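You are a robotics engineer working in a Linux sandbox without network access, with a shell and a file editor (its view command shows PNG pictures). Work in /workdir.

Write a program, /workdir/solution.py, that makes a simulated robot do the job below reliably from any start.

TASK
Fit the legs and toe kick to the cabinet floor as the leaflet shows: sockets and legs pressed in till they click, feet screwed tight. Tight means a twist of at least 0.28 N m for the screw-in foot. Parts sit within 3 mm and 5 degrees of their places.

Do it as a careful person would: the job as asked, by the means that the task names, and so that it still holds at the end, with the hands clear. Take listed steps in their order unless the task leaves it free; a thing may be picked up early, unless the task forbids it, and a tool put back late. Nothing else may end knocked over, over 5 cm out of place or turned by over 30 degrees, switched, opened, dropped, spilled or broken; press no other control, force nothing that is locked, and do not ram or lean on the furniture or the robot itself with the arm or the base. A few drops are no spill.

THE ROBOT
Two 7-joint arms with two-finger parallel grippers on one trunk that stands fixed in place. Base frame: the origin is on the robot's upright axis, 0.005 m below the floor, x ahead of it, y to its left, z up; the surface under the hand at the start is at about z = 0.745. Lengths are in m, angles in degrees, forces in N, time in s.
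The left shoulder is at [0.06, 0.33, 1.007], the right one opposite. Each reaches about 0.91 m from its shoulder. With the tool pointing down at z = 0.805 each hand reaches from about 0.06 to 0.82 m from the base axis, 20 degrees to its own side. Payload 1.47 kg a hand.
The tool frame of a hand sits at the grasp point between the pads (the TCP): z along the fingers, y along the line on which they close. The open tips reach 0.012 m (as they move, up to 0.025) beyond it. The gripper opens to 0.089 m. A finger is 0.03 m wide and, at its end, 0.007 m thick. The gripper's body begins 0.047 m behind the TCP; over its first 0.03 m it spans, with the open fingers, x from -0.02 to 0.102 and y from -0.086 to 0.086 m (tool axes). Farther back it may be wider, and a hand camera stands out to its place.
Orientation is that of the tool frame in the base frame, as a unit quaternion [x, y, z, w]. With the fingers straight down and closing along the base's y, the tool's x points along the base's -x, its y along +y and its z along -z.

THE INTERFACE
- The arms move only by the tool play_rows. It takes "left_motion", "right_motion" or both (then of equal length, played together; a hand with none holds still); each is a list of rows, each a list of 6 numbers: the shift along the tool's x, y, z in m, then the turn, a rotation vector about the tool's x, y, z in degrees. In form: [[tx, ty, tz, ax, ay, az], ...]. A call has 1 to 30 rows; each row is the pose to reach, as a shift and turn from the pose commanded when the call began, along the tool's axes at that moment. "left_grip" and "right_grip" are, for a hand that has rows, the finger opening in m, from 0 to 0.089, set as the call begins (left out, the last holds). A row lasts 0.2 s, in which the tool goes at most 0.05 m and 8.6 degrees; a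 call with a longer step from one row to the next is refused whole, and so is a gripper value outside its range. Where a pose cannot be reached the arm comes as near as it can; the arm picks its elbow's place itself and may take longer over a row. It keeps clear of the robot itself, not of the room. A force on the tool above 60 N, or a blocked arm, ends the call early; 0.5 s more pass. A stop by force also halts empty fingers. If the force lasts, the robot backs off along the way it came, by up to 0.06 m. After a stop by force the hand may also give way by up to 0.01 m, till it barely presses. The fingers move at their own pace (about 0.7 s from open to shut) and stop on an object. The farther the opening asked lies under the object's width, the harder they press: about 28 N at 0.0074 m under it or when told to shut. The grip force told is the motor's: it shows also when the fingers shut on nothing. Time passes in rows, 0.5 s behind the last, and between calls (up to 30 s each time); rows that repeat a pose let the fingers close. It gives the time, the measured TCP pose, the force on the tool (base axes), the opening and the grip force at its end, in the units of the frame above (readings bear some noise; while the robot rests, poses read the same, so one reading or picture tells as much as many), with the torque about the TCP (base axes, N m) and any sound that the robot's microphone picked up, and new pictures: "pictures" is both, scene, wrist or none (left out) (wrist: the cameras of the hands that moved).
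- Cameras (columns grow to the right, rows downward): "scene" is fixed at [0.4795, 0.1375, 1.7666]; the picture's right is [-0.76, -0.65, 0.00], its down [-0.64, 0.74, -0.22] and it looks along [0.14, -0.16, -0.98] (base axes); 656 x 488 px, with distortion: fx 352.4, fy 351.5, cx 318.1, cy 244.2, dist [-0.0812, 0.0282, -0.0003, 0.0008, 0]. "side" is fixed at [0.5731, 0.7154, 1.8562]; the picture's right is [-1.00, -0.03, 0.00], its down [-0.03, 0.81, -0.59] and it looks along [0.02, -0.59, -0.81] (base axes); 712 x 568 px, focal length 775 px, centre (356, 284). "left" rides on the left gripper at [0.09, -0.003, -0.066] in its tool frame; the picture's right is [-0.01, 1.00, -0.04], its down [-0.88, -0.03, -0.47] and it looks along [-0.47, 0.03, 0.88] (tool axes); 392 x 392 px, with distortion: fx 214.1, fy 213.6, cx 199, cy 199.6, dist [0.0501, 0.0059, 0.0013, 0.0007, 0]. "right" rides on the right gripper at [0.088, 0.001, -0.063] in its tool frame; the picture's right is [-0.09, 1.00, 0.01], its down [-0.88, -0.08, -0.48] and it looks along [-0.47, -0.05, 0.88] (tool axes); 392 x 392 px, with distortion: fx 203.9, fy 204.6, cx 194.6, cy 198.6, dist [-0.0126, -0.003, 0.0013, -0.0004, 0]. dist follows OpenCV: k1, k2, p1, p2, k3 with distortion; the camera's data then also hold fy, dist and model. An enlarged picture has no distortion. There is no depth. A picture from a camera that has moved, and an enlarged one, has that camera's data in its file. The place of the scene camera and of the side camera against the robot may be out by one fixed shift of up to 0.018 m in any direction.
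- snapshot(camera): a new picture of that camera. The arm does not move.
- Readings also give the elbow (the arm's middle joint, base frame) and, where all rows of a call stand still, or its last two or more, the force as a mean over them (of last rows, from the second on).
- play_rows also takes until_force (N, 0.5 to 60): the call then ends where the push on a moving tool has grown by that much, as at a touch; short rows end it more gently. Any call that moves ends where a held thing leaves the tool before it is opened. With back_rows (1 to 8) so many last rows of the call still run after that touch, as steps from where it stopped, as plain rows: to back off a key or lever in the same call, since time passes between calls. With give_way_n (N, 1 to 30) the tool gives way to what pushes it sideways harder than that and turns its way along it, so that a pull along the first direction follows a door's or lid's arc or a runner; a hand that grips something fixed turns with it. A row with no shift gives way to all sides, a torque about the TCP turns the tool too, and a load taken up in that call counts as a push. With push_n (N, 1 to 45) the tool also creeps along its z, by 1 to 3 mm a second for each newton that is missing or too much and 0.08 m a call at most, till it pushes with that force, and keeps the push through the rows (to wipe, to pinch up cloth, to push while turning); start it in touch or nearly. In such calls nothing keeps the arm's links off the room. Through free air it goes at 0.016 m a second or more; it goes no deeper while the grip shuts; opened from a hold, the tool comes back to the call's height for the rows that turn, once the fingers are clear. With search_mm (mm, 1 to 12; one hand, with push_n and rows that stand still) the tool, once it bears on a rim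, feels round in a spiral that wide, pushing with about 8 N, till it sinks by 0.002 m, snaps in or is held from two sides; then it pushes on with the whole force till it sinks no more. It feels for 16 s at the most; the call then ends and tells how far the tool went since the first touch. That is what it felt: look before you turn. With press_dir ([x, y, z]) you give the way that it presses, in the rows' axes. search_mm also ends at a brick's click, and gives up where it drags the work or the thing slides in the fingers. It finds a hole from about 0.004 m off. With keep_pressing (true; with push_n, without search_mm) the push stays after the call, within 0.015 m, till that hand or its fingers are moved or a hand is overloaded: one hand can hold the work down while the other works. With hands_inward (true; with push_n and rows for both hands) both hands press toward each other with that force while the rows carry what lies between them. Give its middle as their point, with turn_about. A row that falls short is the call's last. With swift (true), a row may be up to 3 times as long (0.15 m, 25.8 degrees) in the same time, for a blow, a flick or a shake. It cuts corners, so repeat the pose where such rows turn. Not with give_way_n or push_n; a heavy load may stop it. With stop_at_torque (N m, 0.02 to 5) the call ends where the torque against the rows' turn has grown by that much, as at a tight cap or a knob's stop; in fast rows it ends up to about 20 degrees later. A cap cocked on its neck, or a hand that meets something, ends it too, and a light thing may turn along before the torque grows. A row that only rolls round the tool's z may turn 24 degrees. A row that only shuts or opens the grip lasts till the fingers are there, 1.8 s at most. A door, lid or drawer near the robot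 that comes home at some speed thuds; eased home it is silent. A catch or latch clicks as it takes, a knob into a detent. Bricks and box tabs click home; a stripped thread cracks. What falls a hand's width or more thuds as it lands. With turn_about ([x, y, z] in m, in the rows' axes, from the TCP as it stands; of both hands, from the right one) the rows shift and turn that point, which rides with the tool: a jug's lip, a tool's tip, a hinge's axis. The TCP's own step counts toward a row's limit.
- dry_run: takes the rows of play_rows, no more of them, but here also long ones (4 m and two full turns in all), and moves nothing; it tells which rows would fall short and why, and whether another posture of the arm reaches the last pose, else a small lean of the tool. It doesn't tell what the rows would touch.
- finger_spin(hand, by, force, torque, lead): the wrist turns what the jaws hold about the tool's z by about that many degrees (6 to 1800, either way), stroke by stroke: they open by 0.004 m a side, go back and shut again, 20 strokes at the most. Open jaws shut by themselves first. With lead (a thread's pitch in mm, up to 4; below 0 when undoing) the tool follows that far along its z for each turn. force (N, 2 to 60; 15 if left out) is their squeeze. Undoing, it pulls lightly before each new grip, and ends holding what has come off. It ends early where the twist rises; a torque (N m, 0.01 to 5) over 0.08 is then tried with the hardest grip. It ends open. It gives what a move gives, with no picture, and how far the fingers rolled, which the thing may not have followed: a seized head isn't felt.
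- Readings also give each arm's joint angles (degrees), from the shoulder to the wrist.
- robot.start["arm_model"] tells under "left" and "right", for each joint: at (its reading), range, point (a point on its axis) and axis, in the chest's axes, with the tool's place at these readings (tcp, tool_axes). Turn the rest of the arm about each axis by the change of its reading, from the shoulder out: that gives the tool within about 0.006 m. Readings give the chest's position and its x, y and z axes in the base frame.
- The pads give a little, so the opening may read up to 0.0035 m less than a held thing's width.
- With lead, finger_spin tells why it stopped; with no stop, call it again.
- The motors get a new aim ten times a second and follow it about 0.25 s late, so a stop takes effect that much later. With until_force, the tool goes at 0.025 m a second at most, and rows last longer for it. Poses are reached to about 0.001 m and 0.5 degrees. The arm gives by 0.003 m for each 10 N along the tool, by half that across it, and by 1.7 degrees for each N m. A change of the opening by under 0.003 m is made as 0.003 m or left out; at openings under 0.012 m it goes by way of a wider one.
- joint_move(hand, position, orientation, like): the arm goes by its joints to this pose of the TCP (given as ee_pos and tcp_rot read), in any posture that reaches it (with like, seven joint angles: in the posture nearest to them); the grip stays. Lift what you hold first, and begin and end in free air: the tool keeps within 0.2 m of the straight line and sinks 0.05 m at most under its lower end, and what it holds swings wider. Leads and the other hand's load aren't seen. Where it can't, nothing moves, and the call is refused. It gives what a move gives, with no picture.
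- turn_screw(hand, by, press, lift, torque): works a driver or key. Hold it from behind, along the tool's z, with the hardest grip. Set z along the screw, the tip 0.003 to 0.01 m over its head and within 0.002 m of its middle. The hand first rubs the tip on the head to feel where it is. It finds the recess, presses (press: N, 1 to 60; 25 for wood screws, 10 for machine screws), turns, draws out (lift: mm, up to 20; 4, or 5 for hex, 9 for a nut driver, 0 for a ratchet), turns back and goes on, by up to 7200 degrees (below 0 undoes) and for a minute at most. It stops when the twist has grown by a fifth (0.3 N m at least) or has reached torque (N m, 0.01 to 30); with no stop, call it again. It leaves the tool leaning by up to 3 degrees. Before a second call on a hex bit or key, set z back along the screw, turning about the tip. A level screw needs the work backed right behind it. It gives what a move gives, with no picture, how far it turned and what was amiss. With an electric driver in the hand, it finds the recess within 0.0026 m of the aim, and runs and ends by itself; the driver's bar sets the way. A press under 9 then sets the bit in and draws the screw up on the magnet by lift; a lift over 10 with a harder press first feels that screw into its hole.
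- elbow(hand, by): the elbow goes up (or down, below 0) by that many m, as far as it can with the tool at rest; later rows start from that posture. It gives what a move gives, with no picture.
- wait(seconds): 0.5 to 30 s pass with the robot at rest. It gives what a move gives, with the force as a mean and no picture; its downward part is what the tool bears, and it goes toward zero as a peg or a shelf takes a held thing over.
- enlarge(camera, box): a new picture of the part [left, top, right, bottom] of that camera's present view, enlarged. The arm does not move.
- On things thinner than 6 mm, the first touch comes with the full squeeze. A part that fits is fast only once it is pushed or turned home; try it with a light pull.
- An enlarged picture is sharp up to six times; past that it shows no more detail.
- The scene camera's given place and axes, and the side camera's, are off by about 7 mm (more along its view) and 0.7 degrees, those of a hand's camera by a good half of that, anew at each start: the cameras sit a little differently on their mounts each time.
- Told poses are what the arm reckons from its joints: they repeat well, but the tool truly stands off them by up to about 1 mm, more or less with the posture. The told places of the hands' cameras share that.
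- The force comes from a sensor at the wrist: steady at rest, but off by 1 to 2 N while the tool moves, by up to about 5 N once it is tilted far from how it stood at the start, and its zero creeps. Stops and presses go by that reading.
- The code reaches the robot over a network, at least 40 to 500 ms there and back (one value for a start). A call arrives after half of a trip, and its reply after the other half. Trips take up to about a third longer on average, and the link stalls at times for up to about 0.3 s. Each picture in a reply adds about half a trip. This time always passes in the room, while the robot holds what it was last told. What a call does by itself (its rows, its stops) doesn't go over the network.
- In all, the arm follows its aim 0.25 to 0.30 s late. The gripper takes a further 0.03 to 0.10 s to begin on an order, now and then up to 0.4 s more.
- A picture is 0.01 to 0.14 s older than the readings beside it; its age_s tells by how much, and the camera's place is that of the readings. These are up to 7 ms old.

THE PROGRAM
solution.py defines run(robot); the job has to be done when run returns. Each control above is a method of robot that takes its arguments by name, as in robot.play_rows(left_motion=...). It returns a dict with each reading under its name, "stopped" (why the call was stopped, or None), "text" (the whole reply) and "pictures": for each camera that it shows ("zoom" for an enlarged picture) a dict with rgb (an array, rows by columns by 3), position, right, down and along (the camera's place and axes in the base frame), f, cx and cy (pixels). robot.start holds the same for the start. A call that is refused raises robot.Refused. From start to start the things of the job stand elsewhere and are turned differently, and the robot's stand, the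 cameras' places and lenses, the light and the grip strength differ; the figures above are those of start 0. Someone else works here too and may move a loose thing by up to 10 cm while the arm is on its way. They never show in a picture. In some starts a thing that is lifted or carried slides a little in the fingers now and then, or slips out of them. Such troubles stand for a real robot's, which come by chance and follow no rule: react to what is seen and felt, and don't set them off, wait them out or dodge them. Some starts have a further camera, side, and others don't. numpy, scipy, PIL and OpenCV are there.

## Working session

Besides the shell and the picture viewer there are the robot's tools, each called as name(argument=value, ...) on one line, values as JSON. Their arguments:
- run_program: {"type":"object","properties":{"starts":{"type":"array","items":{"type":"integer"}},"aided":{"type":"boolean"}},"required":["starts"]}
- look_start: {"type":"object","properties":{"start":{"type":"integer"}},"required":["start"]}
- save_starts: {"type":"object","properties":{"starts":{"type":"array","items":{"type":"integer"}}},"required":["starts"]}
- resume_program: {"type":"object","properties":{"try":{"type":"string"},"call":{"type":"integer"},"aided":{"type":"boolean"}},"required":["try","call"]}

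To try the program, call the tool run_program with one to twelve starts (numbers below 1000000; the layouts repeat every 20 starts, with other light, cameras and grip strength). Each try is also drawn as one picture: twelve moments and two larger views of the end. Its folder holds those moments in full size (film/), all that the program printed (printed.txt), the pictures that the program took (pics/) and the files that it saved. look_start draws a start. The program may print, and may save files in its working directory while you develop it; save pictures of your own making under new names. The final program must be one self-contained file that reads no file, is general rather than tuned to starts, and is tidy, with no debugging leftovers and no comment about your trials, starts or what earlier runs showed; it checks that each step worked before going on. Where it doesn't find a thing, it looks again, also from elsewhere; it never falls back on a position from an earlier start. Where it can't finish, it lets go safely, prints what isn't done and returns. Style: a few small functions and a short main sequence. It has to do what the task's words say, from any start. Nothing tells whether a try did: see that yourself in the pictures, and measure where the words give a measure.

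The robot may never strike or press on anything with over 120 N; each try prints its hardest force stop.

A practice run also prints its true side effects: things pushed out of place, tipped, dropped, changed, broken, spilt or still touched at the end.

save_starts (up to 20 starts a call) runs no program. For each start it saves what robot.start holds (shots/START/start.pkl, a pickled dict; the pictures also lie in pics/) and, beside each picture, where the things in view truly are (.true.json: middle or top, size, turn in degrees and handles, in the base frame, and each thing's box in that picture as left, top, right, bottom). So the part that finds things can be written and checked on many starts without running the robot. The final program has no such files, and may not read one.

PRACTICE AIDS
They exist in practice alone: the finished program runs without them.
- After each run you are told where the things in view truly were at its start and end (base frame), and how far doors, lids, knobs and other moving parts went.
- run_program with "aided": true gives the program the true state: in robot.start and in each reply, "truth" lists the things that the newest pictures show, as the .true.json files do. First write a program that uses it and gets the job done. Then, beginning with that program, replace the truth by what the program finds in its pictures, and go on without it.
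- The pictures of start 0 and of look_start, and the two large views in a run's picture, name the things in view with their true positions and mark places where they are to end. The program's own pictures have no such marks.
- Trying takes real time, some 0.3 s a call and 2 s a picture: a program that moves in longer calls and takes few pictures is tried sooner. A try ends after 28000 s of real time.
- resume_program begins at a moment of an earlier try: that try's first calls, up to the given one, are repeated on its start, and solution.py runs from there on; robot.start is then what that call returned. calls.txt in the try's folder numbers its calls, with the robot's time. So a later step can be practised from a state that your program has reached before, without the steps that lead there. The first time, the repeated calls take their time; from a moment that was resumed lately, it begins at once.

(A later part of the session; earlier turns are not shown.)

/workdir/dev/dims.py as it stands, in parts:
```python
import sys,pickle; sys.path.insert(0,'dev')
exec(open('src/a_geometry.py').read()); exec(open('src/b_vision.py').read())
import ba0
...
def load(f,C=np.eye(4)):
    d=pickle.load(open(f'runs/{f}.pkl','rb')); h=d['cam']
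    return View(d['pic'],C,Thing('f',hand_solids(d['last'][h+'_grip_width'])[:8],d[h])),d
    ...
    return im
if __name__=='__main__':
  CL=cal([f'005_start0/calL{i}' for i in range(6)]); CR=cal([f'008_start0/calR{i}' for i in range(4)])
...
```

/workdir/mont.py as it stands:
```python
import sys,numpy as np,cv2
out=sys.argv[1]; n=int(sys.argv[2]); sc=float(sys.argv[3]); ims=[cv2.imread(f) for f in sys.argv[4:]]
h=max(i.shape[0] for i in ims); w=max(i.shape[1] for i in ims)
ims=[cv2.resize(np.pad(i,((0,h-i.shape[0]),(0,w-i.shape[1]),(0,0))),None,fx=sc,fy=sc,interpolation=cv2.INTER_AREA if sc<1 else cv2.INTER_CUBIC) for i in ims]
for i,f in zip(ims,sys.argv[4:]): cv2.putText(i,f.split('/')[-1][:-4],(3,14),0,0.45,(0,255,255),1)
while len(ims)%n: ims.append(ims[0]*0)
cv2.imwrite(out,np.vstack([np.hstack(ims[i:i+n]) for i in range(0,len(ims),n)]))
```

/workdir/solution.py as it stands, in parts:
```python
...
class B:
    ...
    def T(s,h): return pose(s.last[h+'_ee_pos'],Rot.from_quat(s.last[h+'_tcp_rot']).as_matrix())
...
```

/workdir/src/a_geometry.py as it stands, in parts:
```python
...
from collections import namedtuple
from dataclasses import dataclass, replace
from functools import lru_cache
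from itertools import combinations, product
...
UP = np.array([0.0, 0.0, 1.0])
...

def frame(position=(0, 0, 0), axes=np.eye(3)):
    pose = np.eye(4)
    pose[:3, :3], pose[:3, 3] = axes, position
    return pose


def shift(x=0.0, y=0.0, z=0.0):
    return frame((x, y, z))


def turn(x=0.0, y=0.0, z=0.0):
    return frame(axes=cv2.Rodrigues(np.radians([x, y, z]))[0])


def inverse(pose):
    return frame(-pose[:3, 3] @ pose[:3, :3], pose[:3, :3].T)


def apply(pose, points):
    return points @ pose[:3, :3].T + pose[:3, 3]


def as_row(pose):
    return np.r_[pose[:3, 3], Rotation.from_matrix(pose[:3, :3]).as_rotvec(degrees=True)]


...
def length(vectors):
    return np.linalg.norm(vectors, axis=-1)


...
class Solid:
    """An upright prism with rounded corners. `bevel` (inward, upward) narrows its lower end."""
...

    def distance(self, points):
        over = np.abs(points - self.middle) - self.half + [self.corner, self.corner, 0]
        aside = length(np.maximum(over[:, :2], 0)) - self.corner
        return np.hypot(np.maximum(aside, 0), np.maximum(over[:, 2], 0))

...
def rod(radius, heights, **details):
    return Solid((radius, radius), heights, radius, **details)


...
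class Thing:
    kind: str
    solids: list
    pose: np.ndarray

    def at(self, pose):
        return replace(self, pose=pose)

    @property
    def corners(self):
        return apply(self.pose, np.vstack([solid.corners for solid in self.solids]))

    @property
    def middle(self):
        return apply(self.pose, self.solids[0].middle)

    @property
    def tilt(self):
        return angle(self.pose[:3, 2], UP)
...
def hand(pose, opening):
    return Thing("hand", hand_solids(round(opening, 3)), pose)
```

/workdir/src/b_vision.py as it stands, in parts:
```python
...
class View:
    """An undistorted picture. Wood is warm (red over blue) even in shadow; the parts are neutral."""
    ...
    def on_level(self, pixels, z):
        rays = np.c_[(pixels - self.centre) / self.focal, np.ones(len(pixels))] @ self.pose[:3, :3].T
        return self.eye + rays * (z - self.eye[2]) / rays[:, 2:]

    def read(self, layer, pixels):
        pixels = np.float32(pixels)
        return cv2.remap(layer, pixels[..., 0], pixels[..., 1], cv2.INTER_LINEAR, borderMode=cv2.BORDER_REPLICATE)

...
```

View /workdir/start0/pics/000_scene.png

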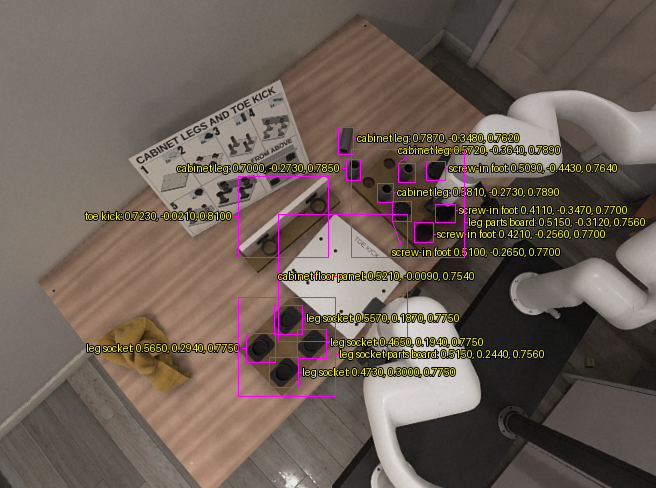

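```bash
cd /workdir && ls shots/0/pics && python3 - <<'E'
import cv2,numpy as np,pickle
ims=[]
for s in range(20):
    d=pickle.load(open(f'shots/{s}/start.pkl','rb')); p=d['pictures']['scene']
    xs=np.linspace(1.05,0.1,317); ys=np.linspace(0.6,-0.65,417); X,Y=np.meshgrid(xs,ys,indexing='ij'); P=np.stack([X,Y,X*0+0.765],-1).reshape(-1,3)
    R=np.c_[p['right'],p['down'],p['along']]; q=(P-p['position'])@R
    u=cv2.projectPoints(q,np.zeros(3),np.zeros(3),np.array([[p['f'],0,p['cx']],[0,p.get('fy',p['f']),p['cy']],[0,0,1]]),np.array(p.get('dist',[0.]*5)))[0].reshape(317,417,2).astype(np.float32)
    im=cv2.remap(p['rgb'][...,::-1].copy(),u[...,0],u[...,1],cv2.INTER_CUBIC); im=(255*(im/255)**0.7).astype(np.uint8); cv2.putText(im,str(s),(5,20),0,0.7,(0,255,255),2); ims.append(im)
    print(s,d['left_ee_pos'],d['right_ee_pos'],np.round(d['left_tcp_rot'],2),np.round(d['right_tcp_rot'],2))
cv2.imwrite('v/a.png',np.vstack([np.hstack(ims[i:i+4]) for i in range(0,20,4)]))
E
python3 mont.py v/b.png 4 1 runs/005_start0/calL0.png runs/005_start0/calL3.png runs/005_start0/s_hover.png runs/005_start0/s_over.png runs/008_start0/kick0.png runs/008_start0/kick2.png runs/008_start0/foot2.png $(ls runs/010_start0/lover*.png | head -1); ls runs/005_start0 runs/010_start0 runs/013_start0
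```

```text
000_left.json
000_left.png
000_left.true.json
000_right.json
000_right.png
000_right.true.json
000_scene.json
000_scene.png
000_scene.true.json
000_side.json
000_side.png
000_side.true.json
0 [0.3868, 0.0608, 1.0566] [0.458, -0.2791, 0.9896] [0. 1. 0. 0.] [-0.  1. -0.  0.]
1 [0.4441, 0.1307, 0.9885] [0.4458, -0.205, 1.0182] [0. 1. 0. 0.] [0. 1. 0. 0.]
2 [0.4625, -0.0145, 1.0707] [0.4357, -0.3957, 1.0991] [0. 1. 0. 0.] [ 0.  1. -0.  0.]
3 [0.4449, 0.1273, 1.0405] [0.4976, -0.2754, 0.976] [0. 1. 0. 0.] [0. 1. 0. 0.]
4 [0.447, 0.1199, 1.0031] [0.476, -0.3871, 1.0526] [0. 1. 0. 0.] [-0.  1. -0.  0.]
5 [0.4589, 0.0605, 0.9965] [0.4039, -0.3809, 1.0608] [-0.  1.  0.  0.] [0. 1. 0. 0.]
6 [0.4611, 0.0406, 1.0155] [0.3725, -0.3251, 1.0728] [0. 1. 0. 0.] [-0.  1.  0.  0.]
7 [0.3757, 0.1097, 1.0783] [0.5476, -0.2286, 0.9982] [-0.  1.  0.  0.] [0. 1. 0. 0.]
8 [0.4405, 0.1416, 1.0553] [0.5744, -0.3074, 1.0092] [0. 1. 0. 0.] [ 0.  1. -0.  0.]
9 [0.4537, 0.0915, 1.0211] [0.4171, -0.3342, 1.0417] [0. 1. 0. 0.] [0. 1. 0. 0.]
10 [0.4614, -0.0303, 1.0109] [0.4768, -0.4544, 1.0631] [ 0.  1.  0. -0.] [0. 1. 0. 0.]
11 [0.4406, 0.1417, 1.0637] [0.3657, -0.2834, 1.0885] [0. 1. 0. 0.] [-0.  1.  0. -0.]
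12 [0.4423, 0.1367, 1.0434] [0.4248, -0.1837, 1.0067] [0. 1. 0. 0.] [0. 1. 0. 0.]
13 [0.4658, 0.2607, 1.0206] [0.3709, -0.1259, 1.0781] [-0.  1. -0.  0.] [0. 1. 0. 0.]
14 [0.434, 0.1622, 1.0541] [0.4695, -0.1706, 1.0117] [-0.  1. -0.  0.] [ 0.  1. -0.  0.]
15 [0.4829, 0.1169, 1.0542] [0.5048, -0.3515, 0.9841] [0. 1. 0. 0.] [0. 1. 0. 0.]
16 [0.4116, 0.2114, 1.0622] [0.4093, -0.2154, 1.0385] [0. 1. 0. 0.] [0. 1. 0. 0.]
17 [0.4417, 0.3003, 1.0007] [0.4412, -0.1397, 1.0673] [ 0.  1. -0.  0.] [0. 1. 0. 0.]
18 [0.4558, 0.0787, 1.0507] [0.4312, -0.3139, 1.0651] [0. 1. 0. 0.] [ 0.  1. -0.  0.]
19 [0.5273, 0.0889, 1.0146] [0.4535, -0.3187, 1.0215] [0. 1. 0. 0.] [ 0.  1.  0. -0.]
runs/005_start0:
calL0.pkl
calL0.png
calL1.pkl
calL1.png
calL2.pkl
calL2.png
calL3.pkl
calL3.png
calL4.pkl
calL4.png
calL5.pkl
calL5.png
calLz0.pkl
calLz0.png
calLz1.pkl
calLz1.png
calLz2.pkl
calLz2.png
calLz3.pkl
calLz3.png
calLz4.pkl
calLz4.png
calLz5.pkl
calLz5.png
calls.txt
film
film.png
pics
printed.txt
s_at.pkl
s_at.png
s_grip.pkl
s_grip.png
s_hover.pkl
s_hover.png
s_hoverz.pkl
s_hoverz.png
s_over.pkl
s_over.png
s_overz.pkl
s_overz.png
side.pkl
side.png
solution.py

runs/010_start0:
calls.txt
film
film.png
lhov0.pkl
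lhov0.png
lhov1.pkl
lhov1.png
lhov2.pkl
lhov2.png
lover0.pkl
lover0.png
lover1.pkl
lover1.png
lover2.pkl
lover2.png
pics
printed.txt
s.pkl
s.png
solution.py

runs/013_start0:
calls.txt
film
film.png
fover0.pkl
fover0.png
pics
printed.txt
solution.py
t.pkl
t.png
```

View /workdir/v/a.png

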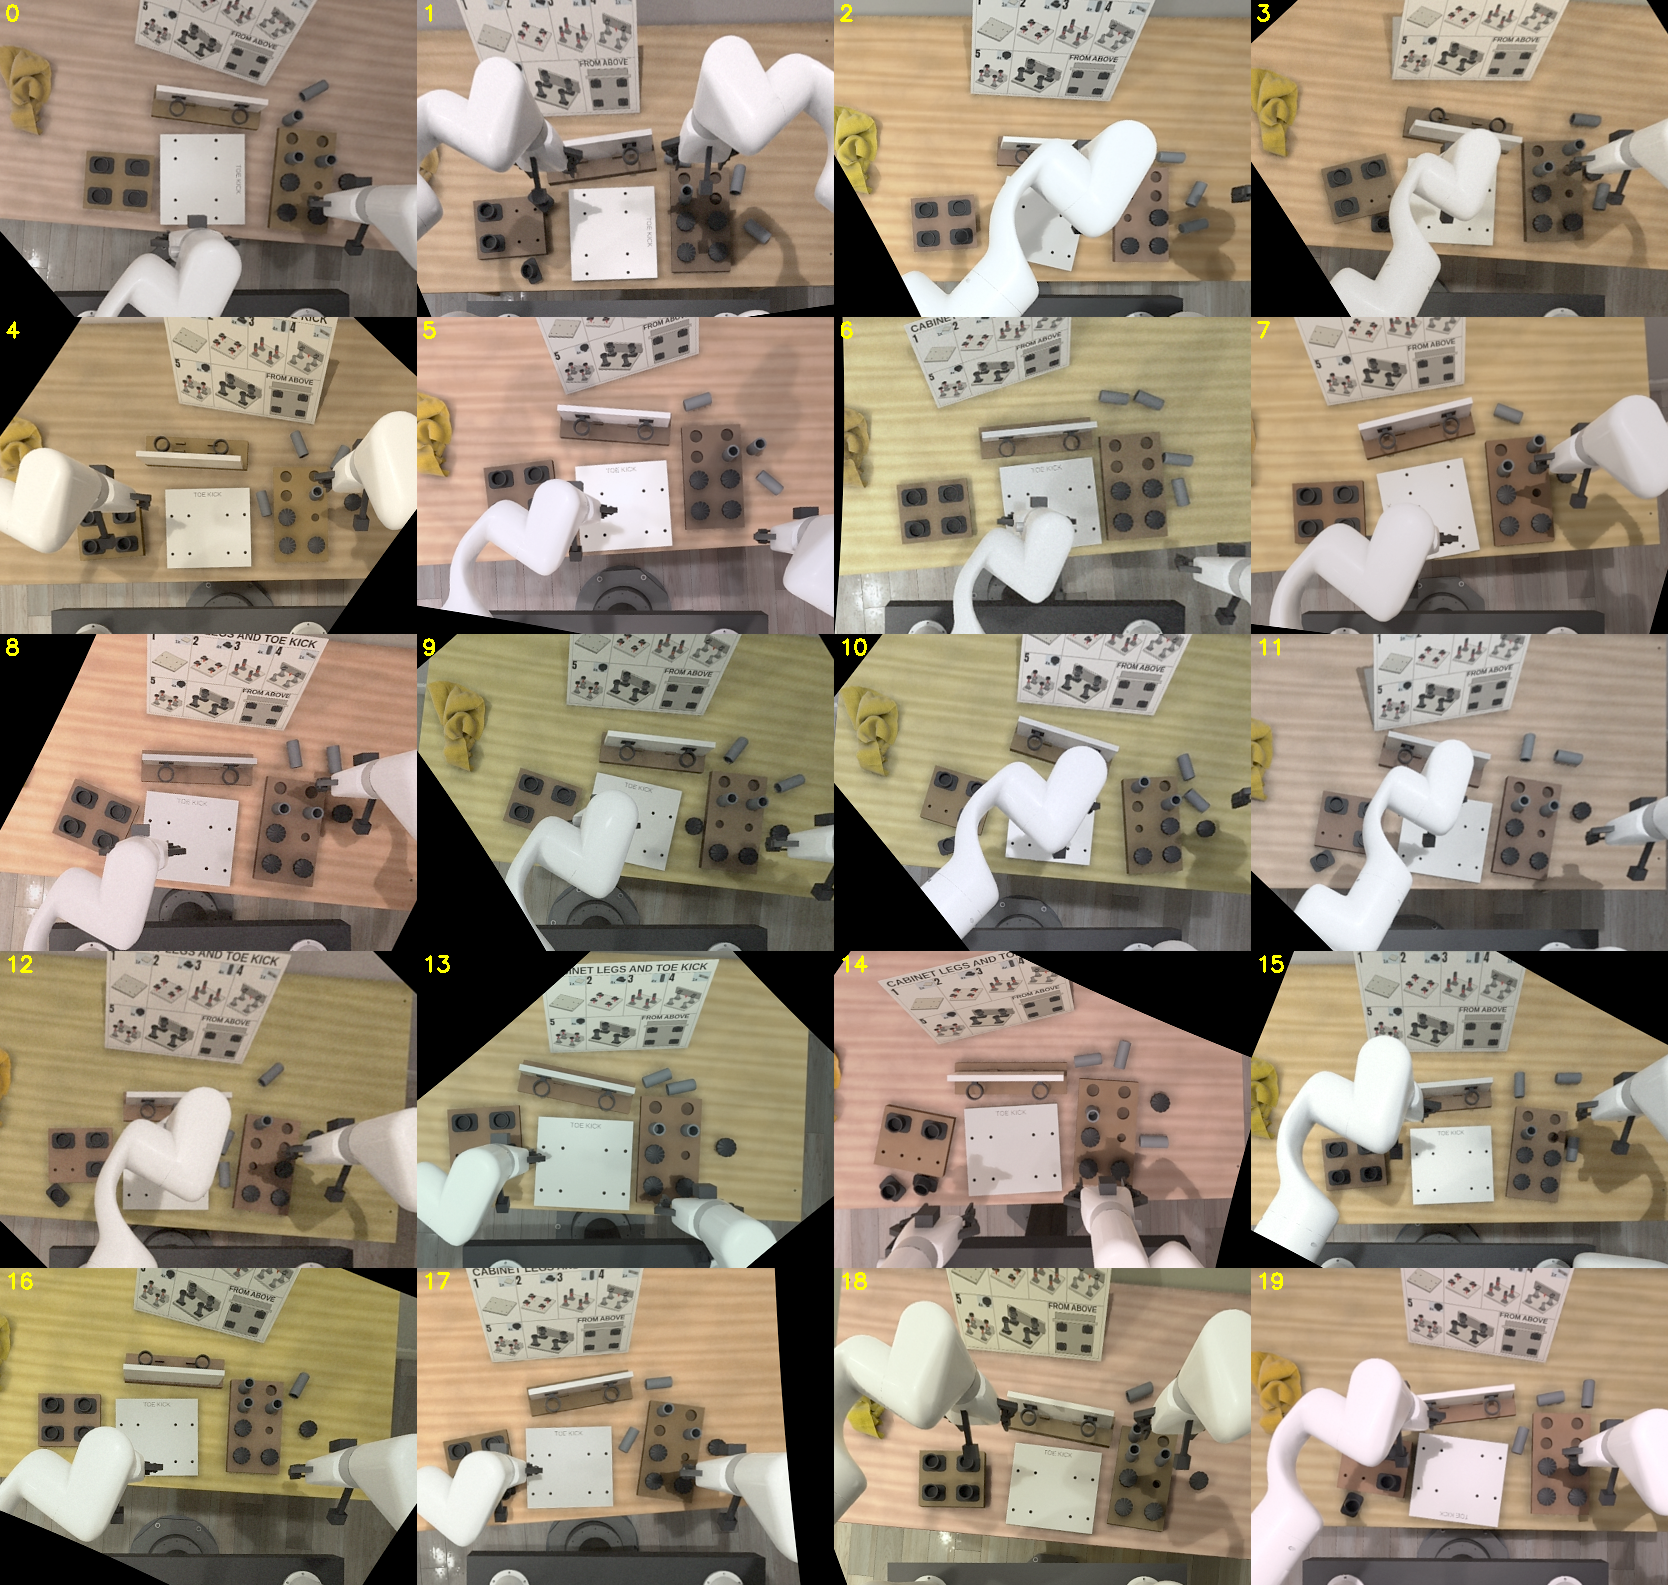

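View /workdir/v/b.png

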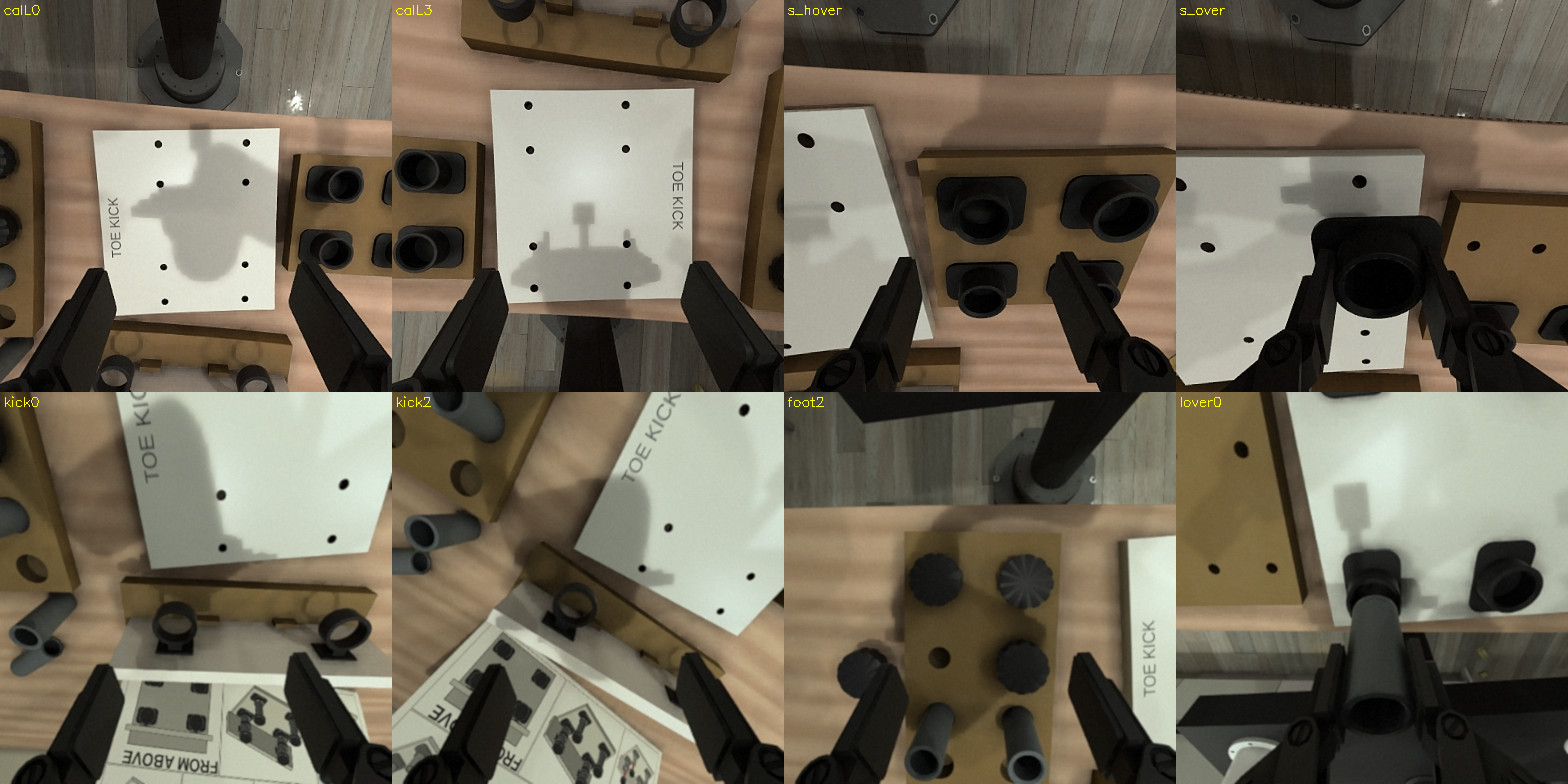

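```bash
cd /workdir && df -h . | tail -1 && python3 - <<'E'
import re
s=open('src/a_geometry.py').read()
s=s.replace('''    def distance(self, points):
        over =''','''    def scaled(self, factor):
        other = copy(self)
        other.middle, other.half = self.middle * factor, self.half * factor
        other.corner, other.corners = self.corner * factor, self.corners * factor
        return other

    @cached_property
    def points(self):
        """The corners, and a coarse grid that fills the solid."""
        ticks = [np.linspace(-half, half, int(half / 0.01) + 2) for half in self.half]
        grid = self.middle + np.array(list(product(*ticks)))
        return np.vstack([grid[self.distance(grid) < 1e-6], self.corners[::3]])

    def distance(self, points):
        over =''')
s=s.replace('''    @property
    def corners(self):
        return apply(self.pose, np.vstack([solid.corners for solid in self.solids]))''','''    @property
    def points(self):
        return apply(self.pose, np.vstack([solid.points for solid in self.solids]))''')
s=s.replace("from functools import lru_cache","from functools import cached_property, lru_cache").replace("from dataclasses","from copy import copy\nfrom dataclasses")
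s=s.replace('''def frame(position=(0, 0, 0), axes=np.eye(3)):
    pose = np.eye(4)
    pose[:3, :3], pose[:3, 3] = axes, position
    return pose''','''def frame(position=(0, 0, 0), axes=np.eye(3)):
    pose = np.zeros(axes.shape[:-2] + (4, 4))
    pose[..., :3, :3], pose[..., :3, 3], pose[..., 3, 3] = axes, position, 1
    return pose''')
open('src/a_geometry.py','w').write(s)
E
cat > src/c_parts.py <<'E'


# ---------------------------------------------------------------- the parts at their nominal size

PANEL_THICKNESS, BOARD_THICKNESS = 0.018, 0.022
SEATS = np.array([[x, y, 0] for y in (0.04, -0.08) for x in (-0.088, 0.088)])
HOLES = np.vstack([SEATS + [x, 0, 0] for x in (-0.027, 0.027)])
SHAPES = {
    "panel": [Solid((0.1333, 0.125), (-PANEL_THICKNESS, 0), white=True)],
    "socket": [rod(0.022, (0, 0.026)), Solid((0.036, 0.025), (0, 0.004), 0.012),
               *(rod(0.004, (-0.01, 0), at=(x, 0)) for x in (-0.027, 0.027))],
    "leg": [rod(0.017, (0, 0.078), bevel=(0.002, 0.004))],
    "toe kick": [Solid((0.1515, 0.008), (0, 0.084), at=(0, 0.0405), white=True),
                 *(rod(0.022, (0.044, 0.06), at=(x, 0)) for x in (-0.088, 0.088))],
    "foot": [rod(0.0265, (0.023, 0.038)), rod(0.017, (0.016, 0.023)), rod(0.011, (0, 0.016))],
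}
E
cat > src/d_arm.py <<'E'


# ---------------------------------------------------------------- one arm

class Arm:
    def __init__(self, robot, side):
        self.robot, self.side, self.reading = robot, side, robot.start
        model = {name: np.array(value) for name, value in robot.start["arm_model"][side].items()}
        chest = frame(robot.start["chest position"], np.transpose(robot.start["chest axes"]))
        self.zero, self.tool = model["at"], chest @ frame(model["tcp"], model["tool_axes"].T)
        self.pivots, self.axes = apply(chest, model["point"]), model["axis"] @ chest[:3, :3].T
        self.limits = model["range"].T + [[8], [-8]]
        self.limits[1, 3] = 142  # the elbow stays a little bent
        self.shoulder, self.outward = self.pivots[0], np.sign(self.pivots[0, 1])
        self.mount = inverse(self.pose) @ View(robot.start["pictures"][side]).pose
        self.correction, self.load, self.clicked = np.eye(4), None, False

    def __getitem__(self, name):
        return np.array(self.reading[f"{self.side}_{name}"], float)

    @property
    def pose(self):
        return frame(self["ee_pos"], Rotation.from_quat(self["tcp_rot"]).as_matrix())

    @property
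    def opening(self):
        return float(self["grip_width"])

    def forward(self, joints):
        """Tool poses, wrist positions and Jacobians for rows of joint angles."""
        poses, pivots, axes = np.tile(np.eye(4), (len(joints), 1, 1)), [], []
        for pivot, axis, change in zip(self.pivots, self.axes, np.radians(joints - self.zero).T):
            pivots.append(poses[:, :3, :3] @ pivot + poses[:, :3, 3])
            axes.append(poses[:, :3, :3] @ axis)
            turns = Rotation.from_rotvec(np.outer(change, axis)).as_matrix()
            poses = poses @ frame(pivot - turns @ pivot, turns)
        poses = poses @ self.tool
        rates = np.concatenate([np.cross(axes, poses[:, :3, 3] - pivots), axes], axis=2)
        return poses, pivots[5], rates.transpose(1, 2, 0)

    def solve(self, poses, like=None):
        """Joint angles, elbow up, that come nearest to the poses, and which of the poses they reach."""
        poses, weights = np.array(poses), np.array([1, 1, 1, 0.3, 0.3, 0.3])
        joints = np.tile([0.0, 0, 0, 90, 0, 70, 0] if like is None else like, (len(poses), 1))
        if like is None:
            joints[:, 0] = self.bearing(poses[:, :3, 3] - 0.25 * poses[:, :3, 2]) * self.axes[0, 2]
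            tools, _, rates = self.forward(joints)
            turns = Rotation.from_matrix(poses[:, :3, :3] @ tools[:, :3, :3].transpose(0, 2, 1)).as_quat()
            joints[:, 6] = 2 * np.degrees(np.arctan2((turns[:, :3] * rates[:, 3:, 6]).sum(axis=1), turns[:, 3]))
        for _ in range(30):
            tools, _, rates = self.forward(joints)
            turns = Rotation.from_matrix(poses[:, :3, :3] @ tools[:, :3, :3].transpose(0, 2, 1)).as_rotvec()
            misses = np.c_[poses[:, :3, 3] - tools[:, :3, 3], turns] * weights
            rates = rates * weights[:, None]
            pull = np.einsum("nij,ni->nj", rates, misses)
            held = ((joints <= self.limits[0]) & (pull < 0)) | ((joints >= self.limits[1]) & (pull > 0))
            held[:, 2], held[:, 6] = True, False
            damping = np.eye(7) * np.where(held, 1e3, 3e-4)[:, None]
            steps = np.degrees(np.linalg.solve(rates.transpose(0, 2, 1) @ rates + damping, pull[..., None])[..., 0])
            joints = joints + steps * 25 / np.maximum(np.abs(steps).max(axis=1, keepdims=True), 25)
            joints[:, :6], joints[:, 6] = np.clip(joints, *self.limits)[:, :6], (joints[:, 6] + 180) % 360 - 180
        return joints, (length(misses) < 5e-4) & (np.abs(joints[:, 6]) < self.limits[1, 6])

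    def bearing(self, points):
        offsets = points - self.shoulder
        return np.degrees(np.arctan2(offsets[..., 1], offsets[..., 0]))

    def aim(self, target, distance, roll=0, lean=28):
        """The tool pose whose camera looks at the target; without roll, the camera is on the far side."""
        tool = turn(z=self.bearing(target) + roll) @ turn(x=180) @ turn(y=lean)
        return shift(*(target - apply(tool @ self.mount, distance * UP))) @ tool

    def call(self, control, **arguments):
        self.reading = getattr(self.robot, control)(**arguments)
        self.clicked |= any(sound in str(self.reading.get("heard")) for sound in ("snap", "click"))
        return self.reading["stopped"]

    def play(self, rows, grip=None, **options):
        options[f"{self.side}_motion"] = np.array(rows, float).tolist()
        if grip is not None:
            options[f"{self.side}_grip"] = float(grip)
        return self.call("play_rows", **options)

    def grip(self, opening):
        self.play([np.zeros(6)], opening)

    def glide(self, pose, step=0.03, **options):
        """Go straight to the pose. Returns why the arm stopped short, if it did."""
        row = as_row(inverse(self.pose) @ pose)
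        count = min(int(max(length(row[:3]) / step, length(row[3:]) / 8)) + 1, 29)
        return self.play(np.outer(np.r_[1:count + 1, count] / count, row), **options)

    def swing(self, pose, joints):
        """Go to the pose by the joints, through free air."""
        return self.call("joint_move", hand=self.side, position=pose[:3, 3].tolist(), like=joints.tolist(),
                         orientation=Rotation.from_matrix(pose[:3, :3]).as_quat().tolist())

    def look(self):
        fingers = Thing("fingers", hand(self.pose, self.opening).solids[:8], self.pose)
        return View(self.robot.snapshot(camera=self.side)["pictures"][self.side], self.correction, fingers)
E
cat > src/e_find.py <<'E'


# ---------------------------------------------------------------- finding things

def dark_dots(view):
    darkness = 0.7 - np.exp(-cv2.morphologyEx(view.light, cv2.MORPH_BLACKHAT, np.ones((17, 17))))
    count, labels, boxes, _ = cv2.connectedComponentsWithStats(np.uint8(darkness > 0))
    dots = [label for label in range(1, count) if 8 < boxes[label, 4] < 200 and boxes[label, 2:4].max() < 17]
    return np.reshape(ndimage.center_of_mass(darkness, labels, dots), (-1, 2))[:, ::-1]


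def match_holes(view, level):
    """The pixels of the panel's eight holes, or None. The pattern may come out turned by half a turn."""
    dots = dark_dots(view)
    spots, pattern = view.on_level(dots, level) @ [1, 1j, 0], HOLES @ [1, 1j, 0]
    best = (0.005, None)
    for first, last in combinations(spots, 2):
        stretch = (last - first) / (pattern[-1] - pattern[0])
        if 0.8 < abs(stretch) < 1.25:
            gaps = np.abs((first + stretch * (pattern - pattern[0]))[:, None] - spots)
            best = min(best, (gaps.min(axis=1).max(), dots[gaps.argmin(axis=1)]), key=lambda match: match[0])
    return best[1]
E
cat > dev/hook.py <<'E'


# ======== dev hook
import pickle as _pk, time as _time, traceback as _tb
np.set_printoptions(precision=4, suppress=True, linewidth=170)
class _Rec:
    def __init__(s, robot):
        s._r = robot; s.Refused = robot.Refused; s.start = robot.start; s._f = open('rec.pkl', 'wb'); s.n = 0; s.t = 0; s.truth = robot.start.get('truth'); s._put('start', {}, robot.start)
    def _put(s, name, k, r):
        if isinstance(r, dict):
            s.t = r.get('time_s', s.t); s.truth = r.get('truth') or s.truth
            r = {**r, 'pictures': {c: {**p, 'rgb': cv2.imencode('.png', p['rgb'])[1]} for c, p in (r.get('pictures') or {}).items()}}
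        _pk.dump((name, k, r), s._f); s._f.flush()
    def __getattr__(s, name):
        def f(**k):
            s.n += 1
            try: r = getattr(s._r, name)(**k)
            except s.Refused as e:
                s._put(name, k, str(e)); print('REFUSED', s.n, name, e); raise
            s._put(name, k, r)
            if 'out of reach' in r['text']: print('OUT OF REACH', s.n)
            if r.get('heard'): print('   heard', s.n, r['heard'])
            return r
        return f
_run = run
def run(robot):
    global _R
    _R = robot if hasattr(robot, 'replay') else _Rec(robot); t = _time.time()
    try: _run(_R)
    except Exception: print(_tb.format_exc())
    print('calls', _R.n, 'sim', _R.t, 'real', round(_time.time() - t), 'cpu', round(_time.process_time()))
E
cat > dev/collect.py <<'E'

def run(robot):
    arms=[Arm(robot,s) for s in('left','right')]
    def go(a,T):
        q,ok=a.solve([T]); 
        if not ok[0]: print('short',a.side,T[:3,3],a.forward(q)[0][0][:3,3]); T=a.forward(q)[0][0]
        a.swing(T,q[0])
    def park(a): go(a,shift(0.3,a.outward*0.56,1.06)@turn(z=a.outward*45)@turn(x=180))
    park(arms[1]); mid=np.array([0.45,0.04,0.76])
    for a in arms:
        if a is arms[0]:
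            go(a,a.aim(mid,0.38)); v=a.look(); h=match_holes(v,0.76)
            if h is None: print('NO PANEL')
            else: mid=v.on_level(h,0.76).mean(0)
        for roll,lean in((-120,5),(-40,30),(40,30),(120,5)):
            go(a,a.aim(mid,0.3,roll,lean)); print(match_holes(a.look(),0.76) is not None,end=' ')
        for dx,dy in((0.22,0.08),(0.2,0.33),(0.05,0.45),(-0.1,0.25)):
            go(a,a.aim(mid+[dx,dy*a.outward,0],0.34)); a.look()
        if a is arms[0]: park(a)
E
cat src/*.py dev/collect.py dev/hook.py > solution.py
cat > dev/t1.py <<'E'
import pickle,time
exec(open('solution.py').read())
class R: start=pickle.load(open('shots/0/start.pkl','rb'))
for side in('left','right'):
    a=Arm(R,side); mid=np.array([0.52,0.0,0.76])
    P=[a.aim(mid,0.3,r,l) for r,l in((-120,5),(-40,30),(40,30),(120,5))]+[a.aim(mid+[dx,dy*a.outward,0],0.34) for dx,dy in((0.22,0.08),(0.2,0.33),(0.05,0.45),(-0.1,0.25),(-0.26,0.25))]+[shift(0.3,a.outward*0.56,1.06)@turn(z=a.outward*45)@turn(x=180)]
    t=time.time(); q,ok=a.solve(P); print(time.time()-t); print(np.c_[q.round(),ok,np.array(P)[:,:3,3],a.forward(q)[0][:,:3,3]].round(3))
E
python3 dev/t1.py
```

```text
/dev/vda        252G  1.8G   80G   3% /
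0.009029388427734375
[[  37.      19.       0.      93.       5.      70.    -120.       1.       0.492   -0.021    0.96     0.492   -0.021    0.96 ]
 [  25.       1.      -0.     124.      37.      40.     -77.       1.       0.514    0.054    0.956    0.514    0.054    0.956]
 [  45.      -1.       0.     127.     -37.      39.      76.       1.       0.466    0.003    0.956    0.466    0.003    0.956]
 [  35.      16.      -0.      97.      -5.      69.     121.       1.       0.516    0.035    0.96     0.516    0.035    0.96 ]
 [  19.      21.       0.      95.       1.      36.      -1.       1.       0.699    0.104    0.998    0.699    0.104    0.998]
 [  -1.       9.       0.     112.       1.      31.      -1.       1.       0.673    0.339    0.998    0.673    0.339    0.998]
 [ -14.     -17.      -0.     140.       1.      29.      -2.       1.       0.522    0.448    0.998    0.522    0.448    0.998]
 [  10.     -37.       0.     142.       1.      57.      -3.       0.       0.376    0.269    0.998    0.418    0.261    1.047]
 [   8.     -69.       0.     142.       6.      93.     -14.       0.       0.22     0.275    0.998    0.238    0.28     1.117]
 [ -44.     -29.       0.     129.       0.      80.       1.       1.       0.3      0.56     1.06     0.3      0.56     1.06 ]]
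0.008514642715454102
[[  35.      15.      -0.      98.      -5.      69.     121.       1.       0.51    -0.038    0.965    0.51    -0.038    0.965]
 [  45.      -2.       0.     128.     -36.      40.      75.       1.       0.466   -0.009    0.961    0.466   -0.009    0.961]
 [  24.       2.      -0.     123.      36.      41.     -76.       1.       0.52    -0.055    0.961    0.52    -0.055    0.961]
 [  38.      20.       0.      92.       5.      71.    -119.       1.       0.492    0.027    0.965    0.492    0.027    0.965]
 [  19.      21.       0.      95.       1.      36.      -2.       1.       0.702   -0.111    1.003    0.702   -0.111    1.003]
 [  -2.       9.       0.     111.       1.      32.      -3.       1.       0.674   -0.346    1.003    0.674   -0.346    1.003]
 [ -15.     -17.      -0.     139.       2.      30.      -4.       1.       0.521   -0.455    1.003    0.521   -0.455    1.003]
 [   8.     -38.       0.     142.       2.      58.      -5.       0.       0.378   -0.275    1.003    0.418   -0.27     1.05 ]
 [  -3.     -70.       0.     142.      10.      94.     -23.       0.       0.223   -0.282    1.003    0.239   -0.294    1.118]
 [ -44.     -29.       0.     129.      -0.      80.       1.       1.       0.3     -0.56     1.06     0.3     -0.56     1.06 ]]
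```

```bash
cd /workdir && cat >> dev/t1.py <<'E'
q=np.tile([0,0,0,0,0,70,0.],(19,1)); q[:,3]=np.arange(19)*10
print(np.c_[q[:,3],length(a.forward(q)[1]-a.shoulder)].T)
E
python3 dev/t1.py | tail -4; grep -h -o "joint angles[^|]*" runs/00[2-8]*/printed.txt | head -20; grep -h "reach" runs/*/printed.txt | head
```

```text
[[  0.      10.      20.      30.      40.      50.      60.      70.      80.      90.     100.     110.     120.     130.     140.     150.     160.     170.
  180.    ]
 [  0.6359   0.6447   0.6485   0.6475   0.6416   0.6308   0.6153   0.5951   0.5704   0.5415   0.5085   0.4716   0.4313   0.3878   0.3416   0.2929   0.2424   0.1907
    0.139 ]]
joint angles: [24.0, 8.3, -5.4, 137.5, 1.6, 34.1, -166.7] 
joint angles: [23.8, 0.6, -5.2, 134.7, -0.1, 44.8, -165.4] 
joint angles', 'left_elbow', 'right_ee_pos', 'right_tcp_rot', 'right_ft_force', 'right_moment', 'right_grip_width', 'right_grip_force', 'right_joint angles', 'right_elbow', "left joints allow a turn about the tool's z of", 'chest position', 'chest axes', 'truth', 'pictures', 'arm_model'])
   left hand would fall short: row 1 (row 1: joint 1, 7 at its end (1 is at the shoulder); short by 0.001 m and 104.0 degrees; another posture of the arm reaches the last pose)
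   every row is in reach
   time_s: 217.7 | right_ee_pos: [0.6121, 0.0195, 0.9286] | right_ft_force: [-0.2, -0.5, -0.8] | right_moment: [0.08, -0.05, 0.01] | right_grip_width: 0.0339 | right_grip_force: 28.0 | right hand out of reach, approached as far as the arm can: row 3 (row 3: joint 1 at its end (1 is at the shoulder); short by 0.006 m and 0.0 degrees)
```

```bash
cd /workdir && sed -i 's/self.limits\[1, 3\] = 142/self.limits[0, 3] = 38/' src/d_arm.py && cat src/*.py dev/collect.py dev/hook.py > solution.py && python3 dev/t1.py | head -11
```

```text
0.009389400482177734
[[  37.      19.       0.      93.       5.      70.    -120.       1.       0.492   -0.021    0.96     0.492   -0.021    0.96 ]
 [  25.       1.      -0.     124.      37.      40.     -77.       1.       0.514    0.054    0.956    0.514    0.054    0.956]
 [  45.      -1.       0.     127.     -37.      39.      76.       1.       0.466    0.003    0.956    0.466    0.003    0.956]
 [  35.      16.      -0.      97.      -5.      69.     121.       1.       0.516    0.035    0.96     0.516    0.035    0.96 ]
 [  19.      21.       0.      95.       1.      36.      -1.       1.       0.699    0.104    0.998    0.699    0.104    0.998]
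 [  -1.       9.       0.     112.       1.      31.      -1.       1.       0.673    0.339    0.998    0.673    0.339    0.998]
 [ -14.     -17.      -0.     140.       1.      29.      -2.       1.       0.522    0.448    0.998    0.522    0.448    0.998]
 [  11.     -55.      -0.     164.       1.      43.      -3.       1.       0.376    0.269    0.998    0.376    0.269    0.998]
 [  13.    -107.       0.     173.       4.      86.      -8.       0.       0.22     0.275    0.998    0.22     0.276    0.999]
 [ -44.     -29.       0.     129.       0.      80.       1.       1.       0.3      0.56     1.06     0.3      0.56     1.06 ]]
```

run_program(starts=[34,21])

```text
start 34: the program ran to its end; ended at 53 s after 36 calls; force stops 0; side effects: none; picture: runs/014_start34/film.png
truly, at the start (base frame, m): cabinet floor panel middle [0.469, 0.07, 0.758], turned -87.0 degrees; toe kick middle [0.664, 0.075, 0.814], turned -90.0 degrees; leg socket middle [0.553, 0.405, 0.779], turned 79.0 degrees; leg socket middle [0.531, 0.3, 0.779], turned 79.0 degrees; leg socket middle [0.355, 0.429, 0.767], turned -133.0 degrees; leg socket middle [0.364, 0.33, 0.767], turned -117.0 degrees; cabinet leg middle [0.582, -0.163, 0.793], turned 160.0 degrees; cabinet leg middle [0.49, -0.345, 0.766], turned 88.0 degrees; cabinet leg middle [0.732, -0.153, 0.766], turned -82.0 degrees; cabinet leg middle [0.747, -0.255, 0.766], turned 165.0 degrees; screw-in foot middle [0.419, -0.151, 0.774], turned 6.0 degrees; screw-in foot middle [0.413, -0.244, 0.774], turned -16.0 degrees; screw-in foot middle [0.51, -0.157, 0.774], turned -45.0 degrees; screw-in foot middle [0.608, -0.362, 0.768], turned 73.0 degrees; leg socket parts board middle [0.496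, 0.362, 0.76], turned -101.0 degrees; leg parts board middle [0.517, -0.204, 0.76], turned -94.0 degrees
truly, at the end (base frame, m): cabinet floor panel middle [0.469, 0.07, 0.758], turned -87.0 degrees; toe kick middle [0.664, 0.075, 0.814], turned -90.0 degrees; leg socket middle [0.553, 0.405, 0.779], turned 79.0 degrees; leg socket middle [0.531, 0.3, 0.779], turned 79.0 degrees; leg socket middle [0.355, 0.429, 0.767], turned -133.0 degrees; leg socket middle [0.364, 0.33, 0.767], turned -117.0 degrees; cabinet leg middle [0.582, -0.163, 0.793], turned 160.0 degrees; cabinet leg middle [0.49, -0.345, 0.766], turned 88.0 degrees; cabinet leg middle [0.732, -0.153, 0.766], turned -82.0 degrees; cabinet leg middle [0.747, -0.255, 0.766], turned 165.0 degrees; screw-in foot middle [0.419, -0.151, 0.774], turned 6.0 degrees; screw-in foot middle [0.413, -0.244, 0.774], turned -16.0 degrees; screw-in foot middle [0.51, -0.157, 0.774], turned -45.0 degrees; screw-in foot middle [0.608, -0.362, 0.768], turned 73.0 degrees; leg parts board middle [0.517, -0.204, 0.76], turned -94.0 degrees; leg socket parts board middle [0.496, 0.362, 0.76], turned -101.0 degrees
True True False True True True True True calls <function Robot.__getattr__.<locals>.call at 0x7f2a4f63bb00> sim <function Robot.__getattr__.<locals>.call at 0x7f2a3ed25080> real 40 cpu 1

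start 21: the program ran to its end; ended at 29 s after 18 calls; force stops 0; side effects: none; picture: runs/014_start21/film.png
truly, at the start (base frame, m): cabinet floor panel middle [0.361, 0.011, 0.755], turned -178.0 degrees; toe kick middle [0.563, 0.045, 0.812], turned -82.0 degrees; leg socket middle [0.422, 0.376, 0.777], turned 94.0 degrees; leg socket middle [0.461, 0.224, 0.777], turned -131.0 degrees; leg socket middle [0.33, 0.369, 0.777], turned 94.0 degrees; leg socket middle [0.265, 0.258, 0.77], turned 29.0 degrees; cabinet leg middle [0.46, -0.203, 0.79], turned -62.0 degrees; cabinet leg middle [0.366, -0.419, 0.764], turned 51.0 degrees; cabinet leg middle [0.519, -0.362, 0.764], turned -12.0 degrees; cabinet leg middle [0.583, -0.184, 0.764], turned 76.0 degrees; screw-in foot middle [0.298, -0.205, 0.772], turned -82.0 degrees; screw-in foot middle [0.299, -0.297, 0.772], turned 118.0 degrees; screw-in foot middle [0.388, -0.204, 0.772], turned -45.0 degrees; screw-in foot middle [0.39, -0.296, 0.772], turned 93.0 degrees; leg parts board middle [0.399, -0.25, 0.757], turned -89.0 degrees; leg socket parts board middle [0.381, 0.319, 0.757], turned -86.0 degrees
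truly, at the end (base frame, m): cabinet floor panel middle [0.361, 0.011, 0.755], turned -178.0 degrees; toe kick middle [0.563, 0.045, 0.812], turned -82.0 degrees; leg socket middle [0.422, 0.376, 0.777], turned 94.0 degrees; leg socket middle [0.461, 0.224, 0.777], turned -131.0 degrees; leg socket middle [0.33, 0.369, 0.777], turned 94.0 degrees; leg socket middle [0.265, 0.258, 0.77], turned 29.0 degrees; cabinet leg middle [0.46, -0.203, 0.79], turned -62.0 degrees; cabinet leg middle [0.366, -0.419, 0.764], turned 51.0 degrees; cabinet leg middle [0.519, -0.362, 0.764], turned -12.0 degrees; cabinet leg middle [0.583, -0.184, 0.764], turned 76.0 degrees; screw-in foot middle [0.298, -0.205, 0.772], turned -82.0 degrees; screw-in foot middle [0.299, -0.297, 0.772], turned 118.0 degrees; screw-in foot middle [0.388, -0.204, 0.772], turned -45.0 degrees; screw-in foot middle [0.39, -0.296, 0.772], turned 93.0 degrees; leg socket parts board middle [0.381, 0.319, 0.757], turned -86.0 degrees; yellow cloth middle [0.568, 0.613, 0.769], its own corners [[0.468, 0.554, 0.747], [0.567, 0.588, 0.747], [0.691, 0.699, 0.747], [0.552, 0.552, 0.747]], 25% lying open
True True True True short left [0.2014 0.2808 0.9936] [0.2055 0.2765 0.9983]
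Traceback (most recent call last):
  File "solution.py", line 475, in run
    try: _run(_R)
         ~~~~^^^^
  File "solution.py", line 445, in run
    go(a,a.aim(mid+[dx,dy*a.outward,0],0.34)); a.look()
    ~~^^^^^^^^^^^^^^^^^^^^^^^^^^^^^^^^^^^^^^^
  File "solution.py", line 434, in go
    a.swing(T,q[0])
    ~~~~~~~^^^^^^^^
  File "solution.py", line 400, in swing
    return self.call("joint_move", hand=self.side, position=pose[:3, 3].tolist(), like=joints.tolist(),
           ~~~~~~~~~^^^^^^^^^^^^^^^^^^^^^^^^^^^^^^^^^^^^^^^^^^^^^^^^^^^^^^^^^^^^^^^^^^^^^^^^^^^^^^^^^^^
  File "solution.py", line 379, in call
    self.reading = getattr(self.robot, control)(**arguments)
                   ~~~~~~~~~~~~~~~~~~~~~~~~~~~~^^^^^^^^^^^^^
Refused: it found no way there; nothing moved

calls <function Robot.__getattr__.<locals>.call at 0x7fedbb03fb00> sim <function Robot.__getattr__.<locals>.call at 0x7fedaa779080> real 22 cpu 1
```

```bash
cd /workdir; ls runs; cat > dev/rec.py <<'E'
import pickle,glob,sys,time,cv2,numpy as np
def records(run):
    f=open(glob.glob(f'/workdir/runs/{run:03d}_*/rec.pkl')[0],'rb'); out=[]
    while True:
        try: n,k,r=pickle.load(f)
        except EOFError: return out
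        if isinstance(r,dict):
            for p in r['pictures'].values(): p['rgb']=cv2.imdecode(p['rgb'],1)
        out.append((n,k,r))
def start_of(run): return int(glob.glob(f'/workdir/runs/{run:03d}_*')[0].split('start')[1])
def sheet(ims,n=4,out='v/a.png',scale=1):
    ims=[np.dstack([i]*3) if i.ndim==2 else i for i in ims]; h=max(i.shape[0] for i in ims); w=max(i.shape[1] for i in ims)
    ims=[np.pad(np.uint8(i),((0,h-i.shape[0]),(0,w-i.shape[1]),(0,0))) for i in ims]
    while len(ims)%n: ims.append(ims[0]*0)
    cv2.imwrite(out,cv2.resize(np.vstack([np.hstack(ims[i:i+n]) for i in range(0,len(ims),n)]),None,fx=scale,fy=scale,interpolation=cv2.INTER_AREA))
def label(im,t):
    im=np.ascontiguousarray(im); cv2.putText(im,str(t),(4,22),0,0.7,(0,255,255),2); return im
if __name__=='__main__':
    a=[float(x) for x in sys.argv[1:]]+[0,1e9,6,0.6][len(sys.argv)-2:]
    sheet([label(np.uint8(255*(p['rgb'][...,::-1]/255)**0.75),i) for i,(n,k,r) in enumerate(records(int(a[0]))) if i and a[1]<=i<=a[2] and isinstance(r,dict) for p in r['pictures'].values()],int(a[3]),scale=a[4])
E
python3 dev/rec.py 14
```

```text
002_start16
005_start0
006_start0
007_start0
008_start0
009_start0
010_start0
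011_start0
012_start0
013_start0
014_start21
014_start34Traceback (most recent call last):
  File "/workdir/dev/rec.py", line 20, in <module>
    sheet([label(np.uint8(255*(p['rgb'][...,::-1]/255)**0.75),i) for i,(n,k,r) in enumerate(records(int(a[0]))) if i and a[1]<=i<=a[2] and isinstance(r,dict) for p in r['pictures'].values()],int(a[3]),scale=a[4])
                                                                                            ~~~~~~~^^^^^^^^^^^
  File "/workdir/dev/rec.py", line 3, in records
    f=open(glob.glob(f'/workdir/runs/{run:03d}_*/rec.pkl')[0],'rb'); out=[]
           ~~~~~~~~~~~~~~~~~~~~~~~~~~~~~~~~~~~~~~~~~~~~~~~^^^
IndexError: list index out of range
```

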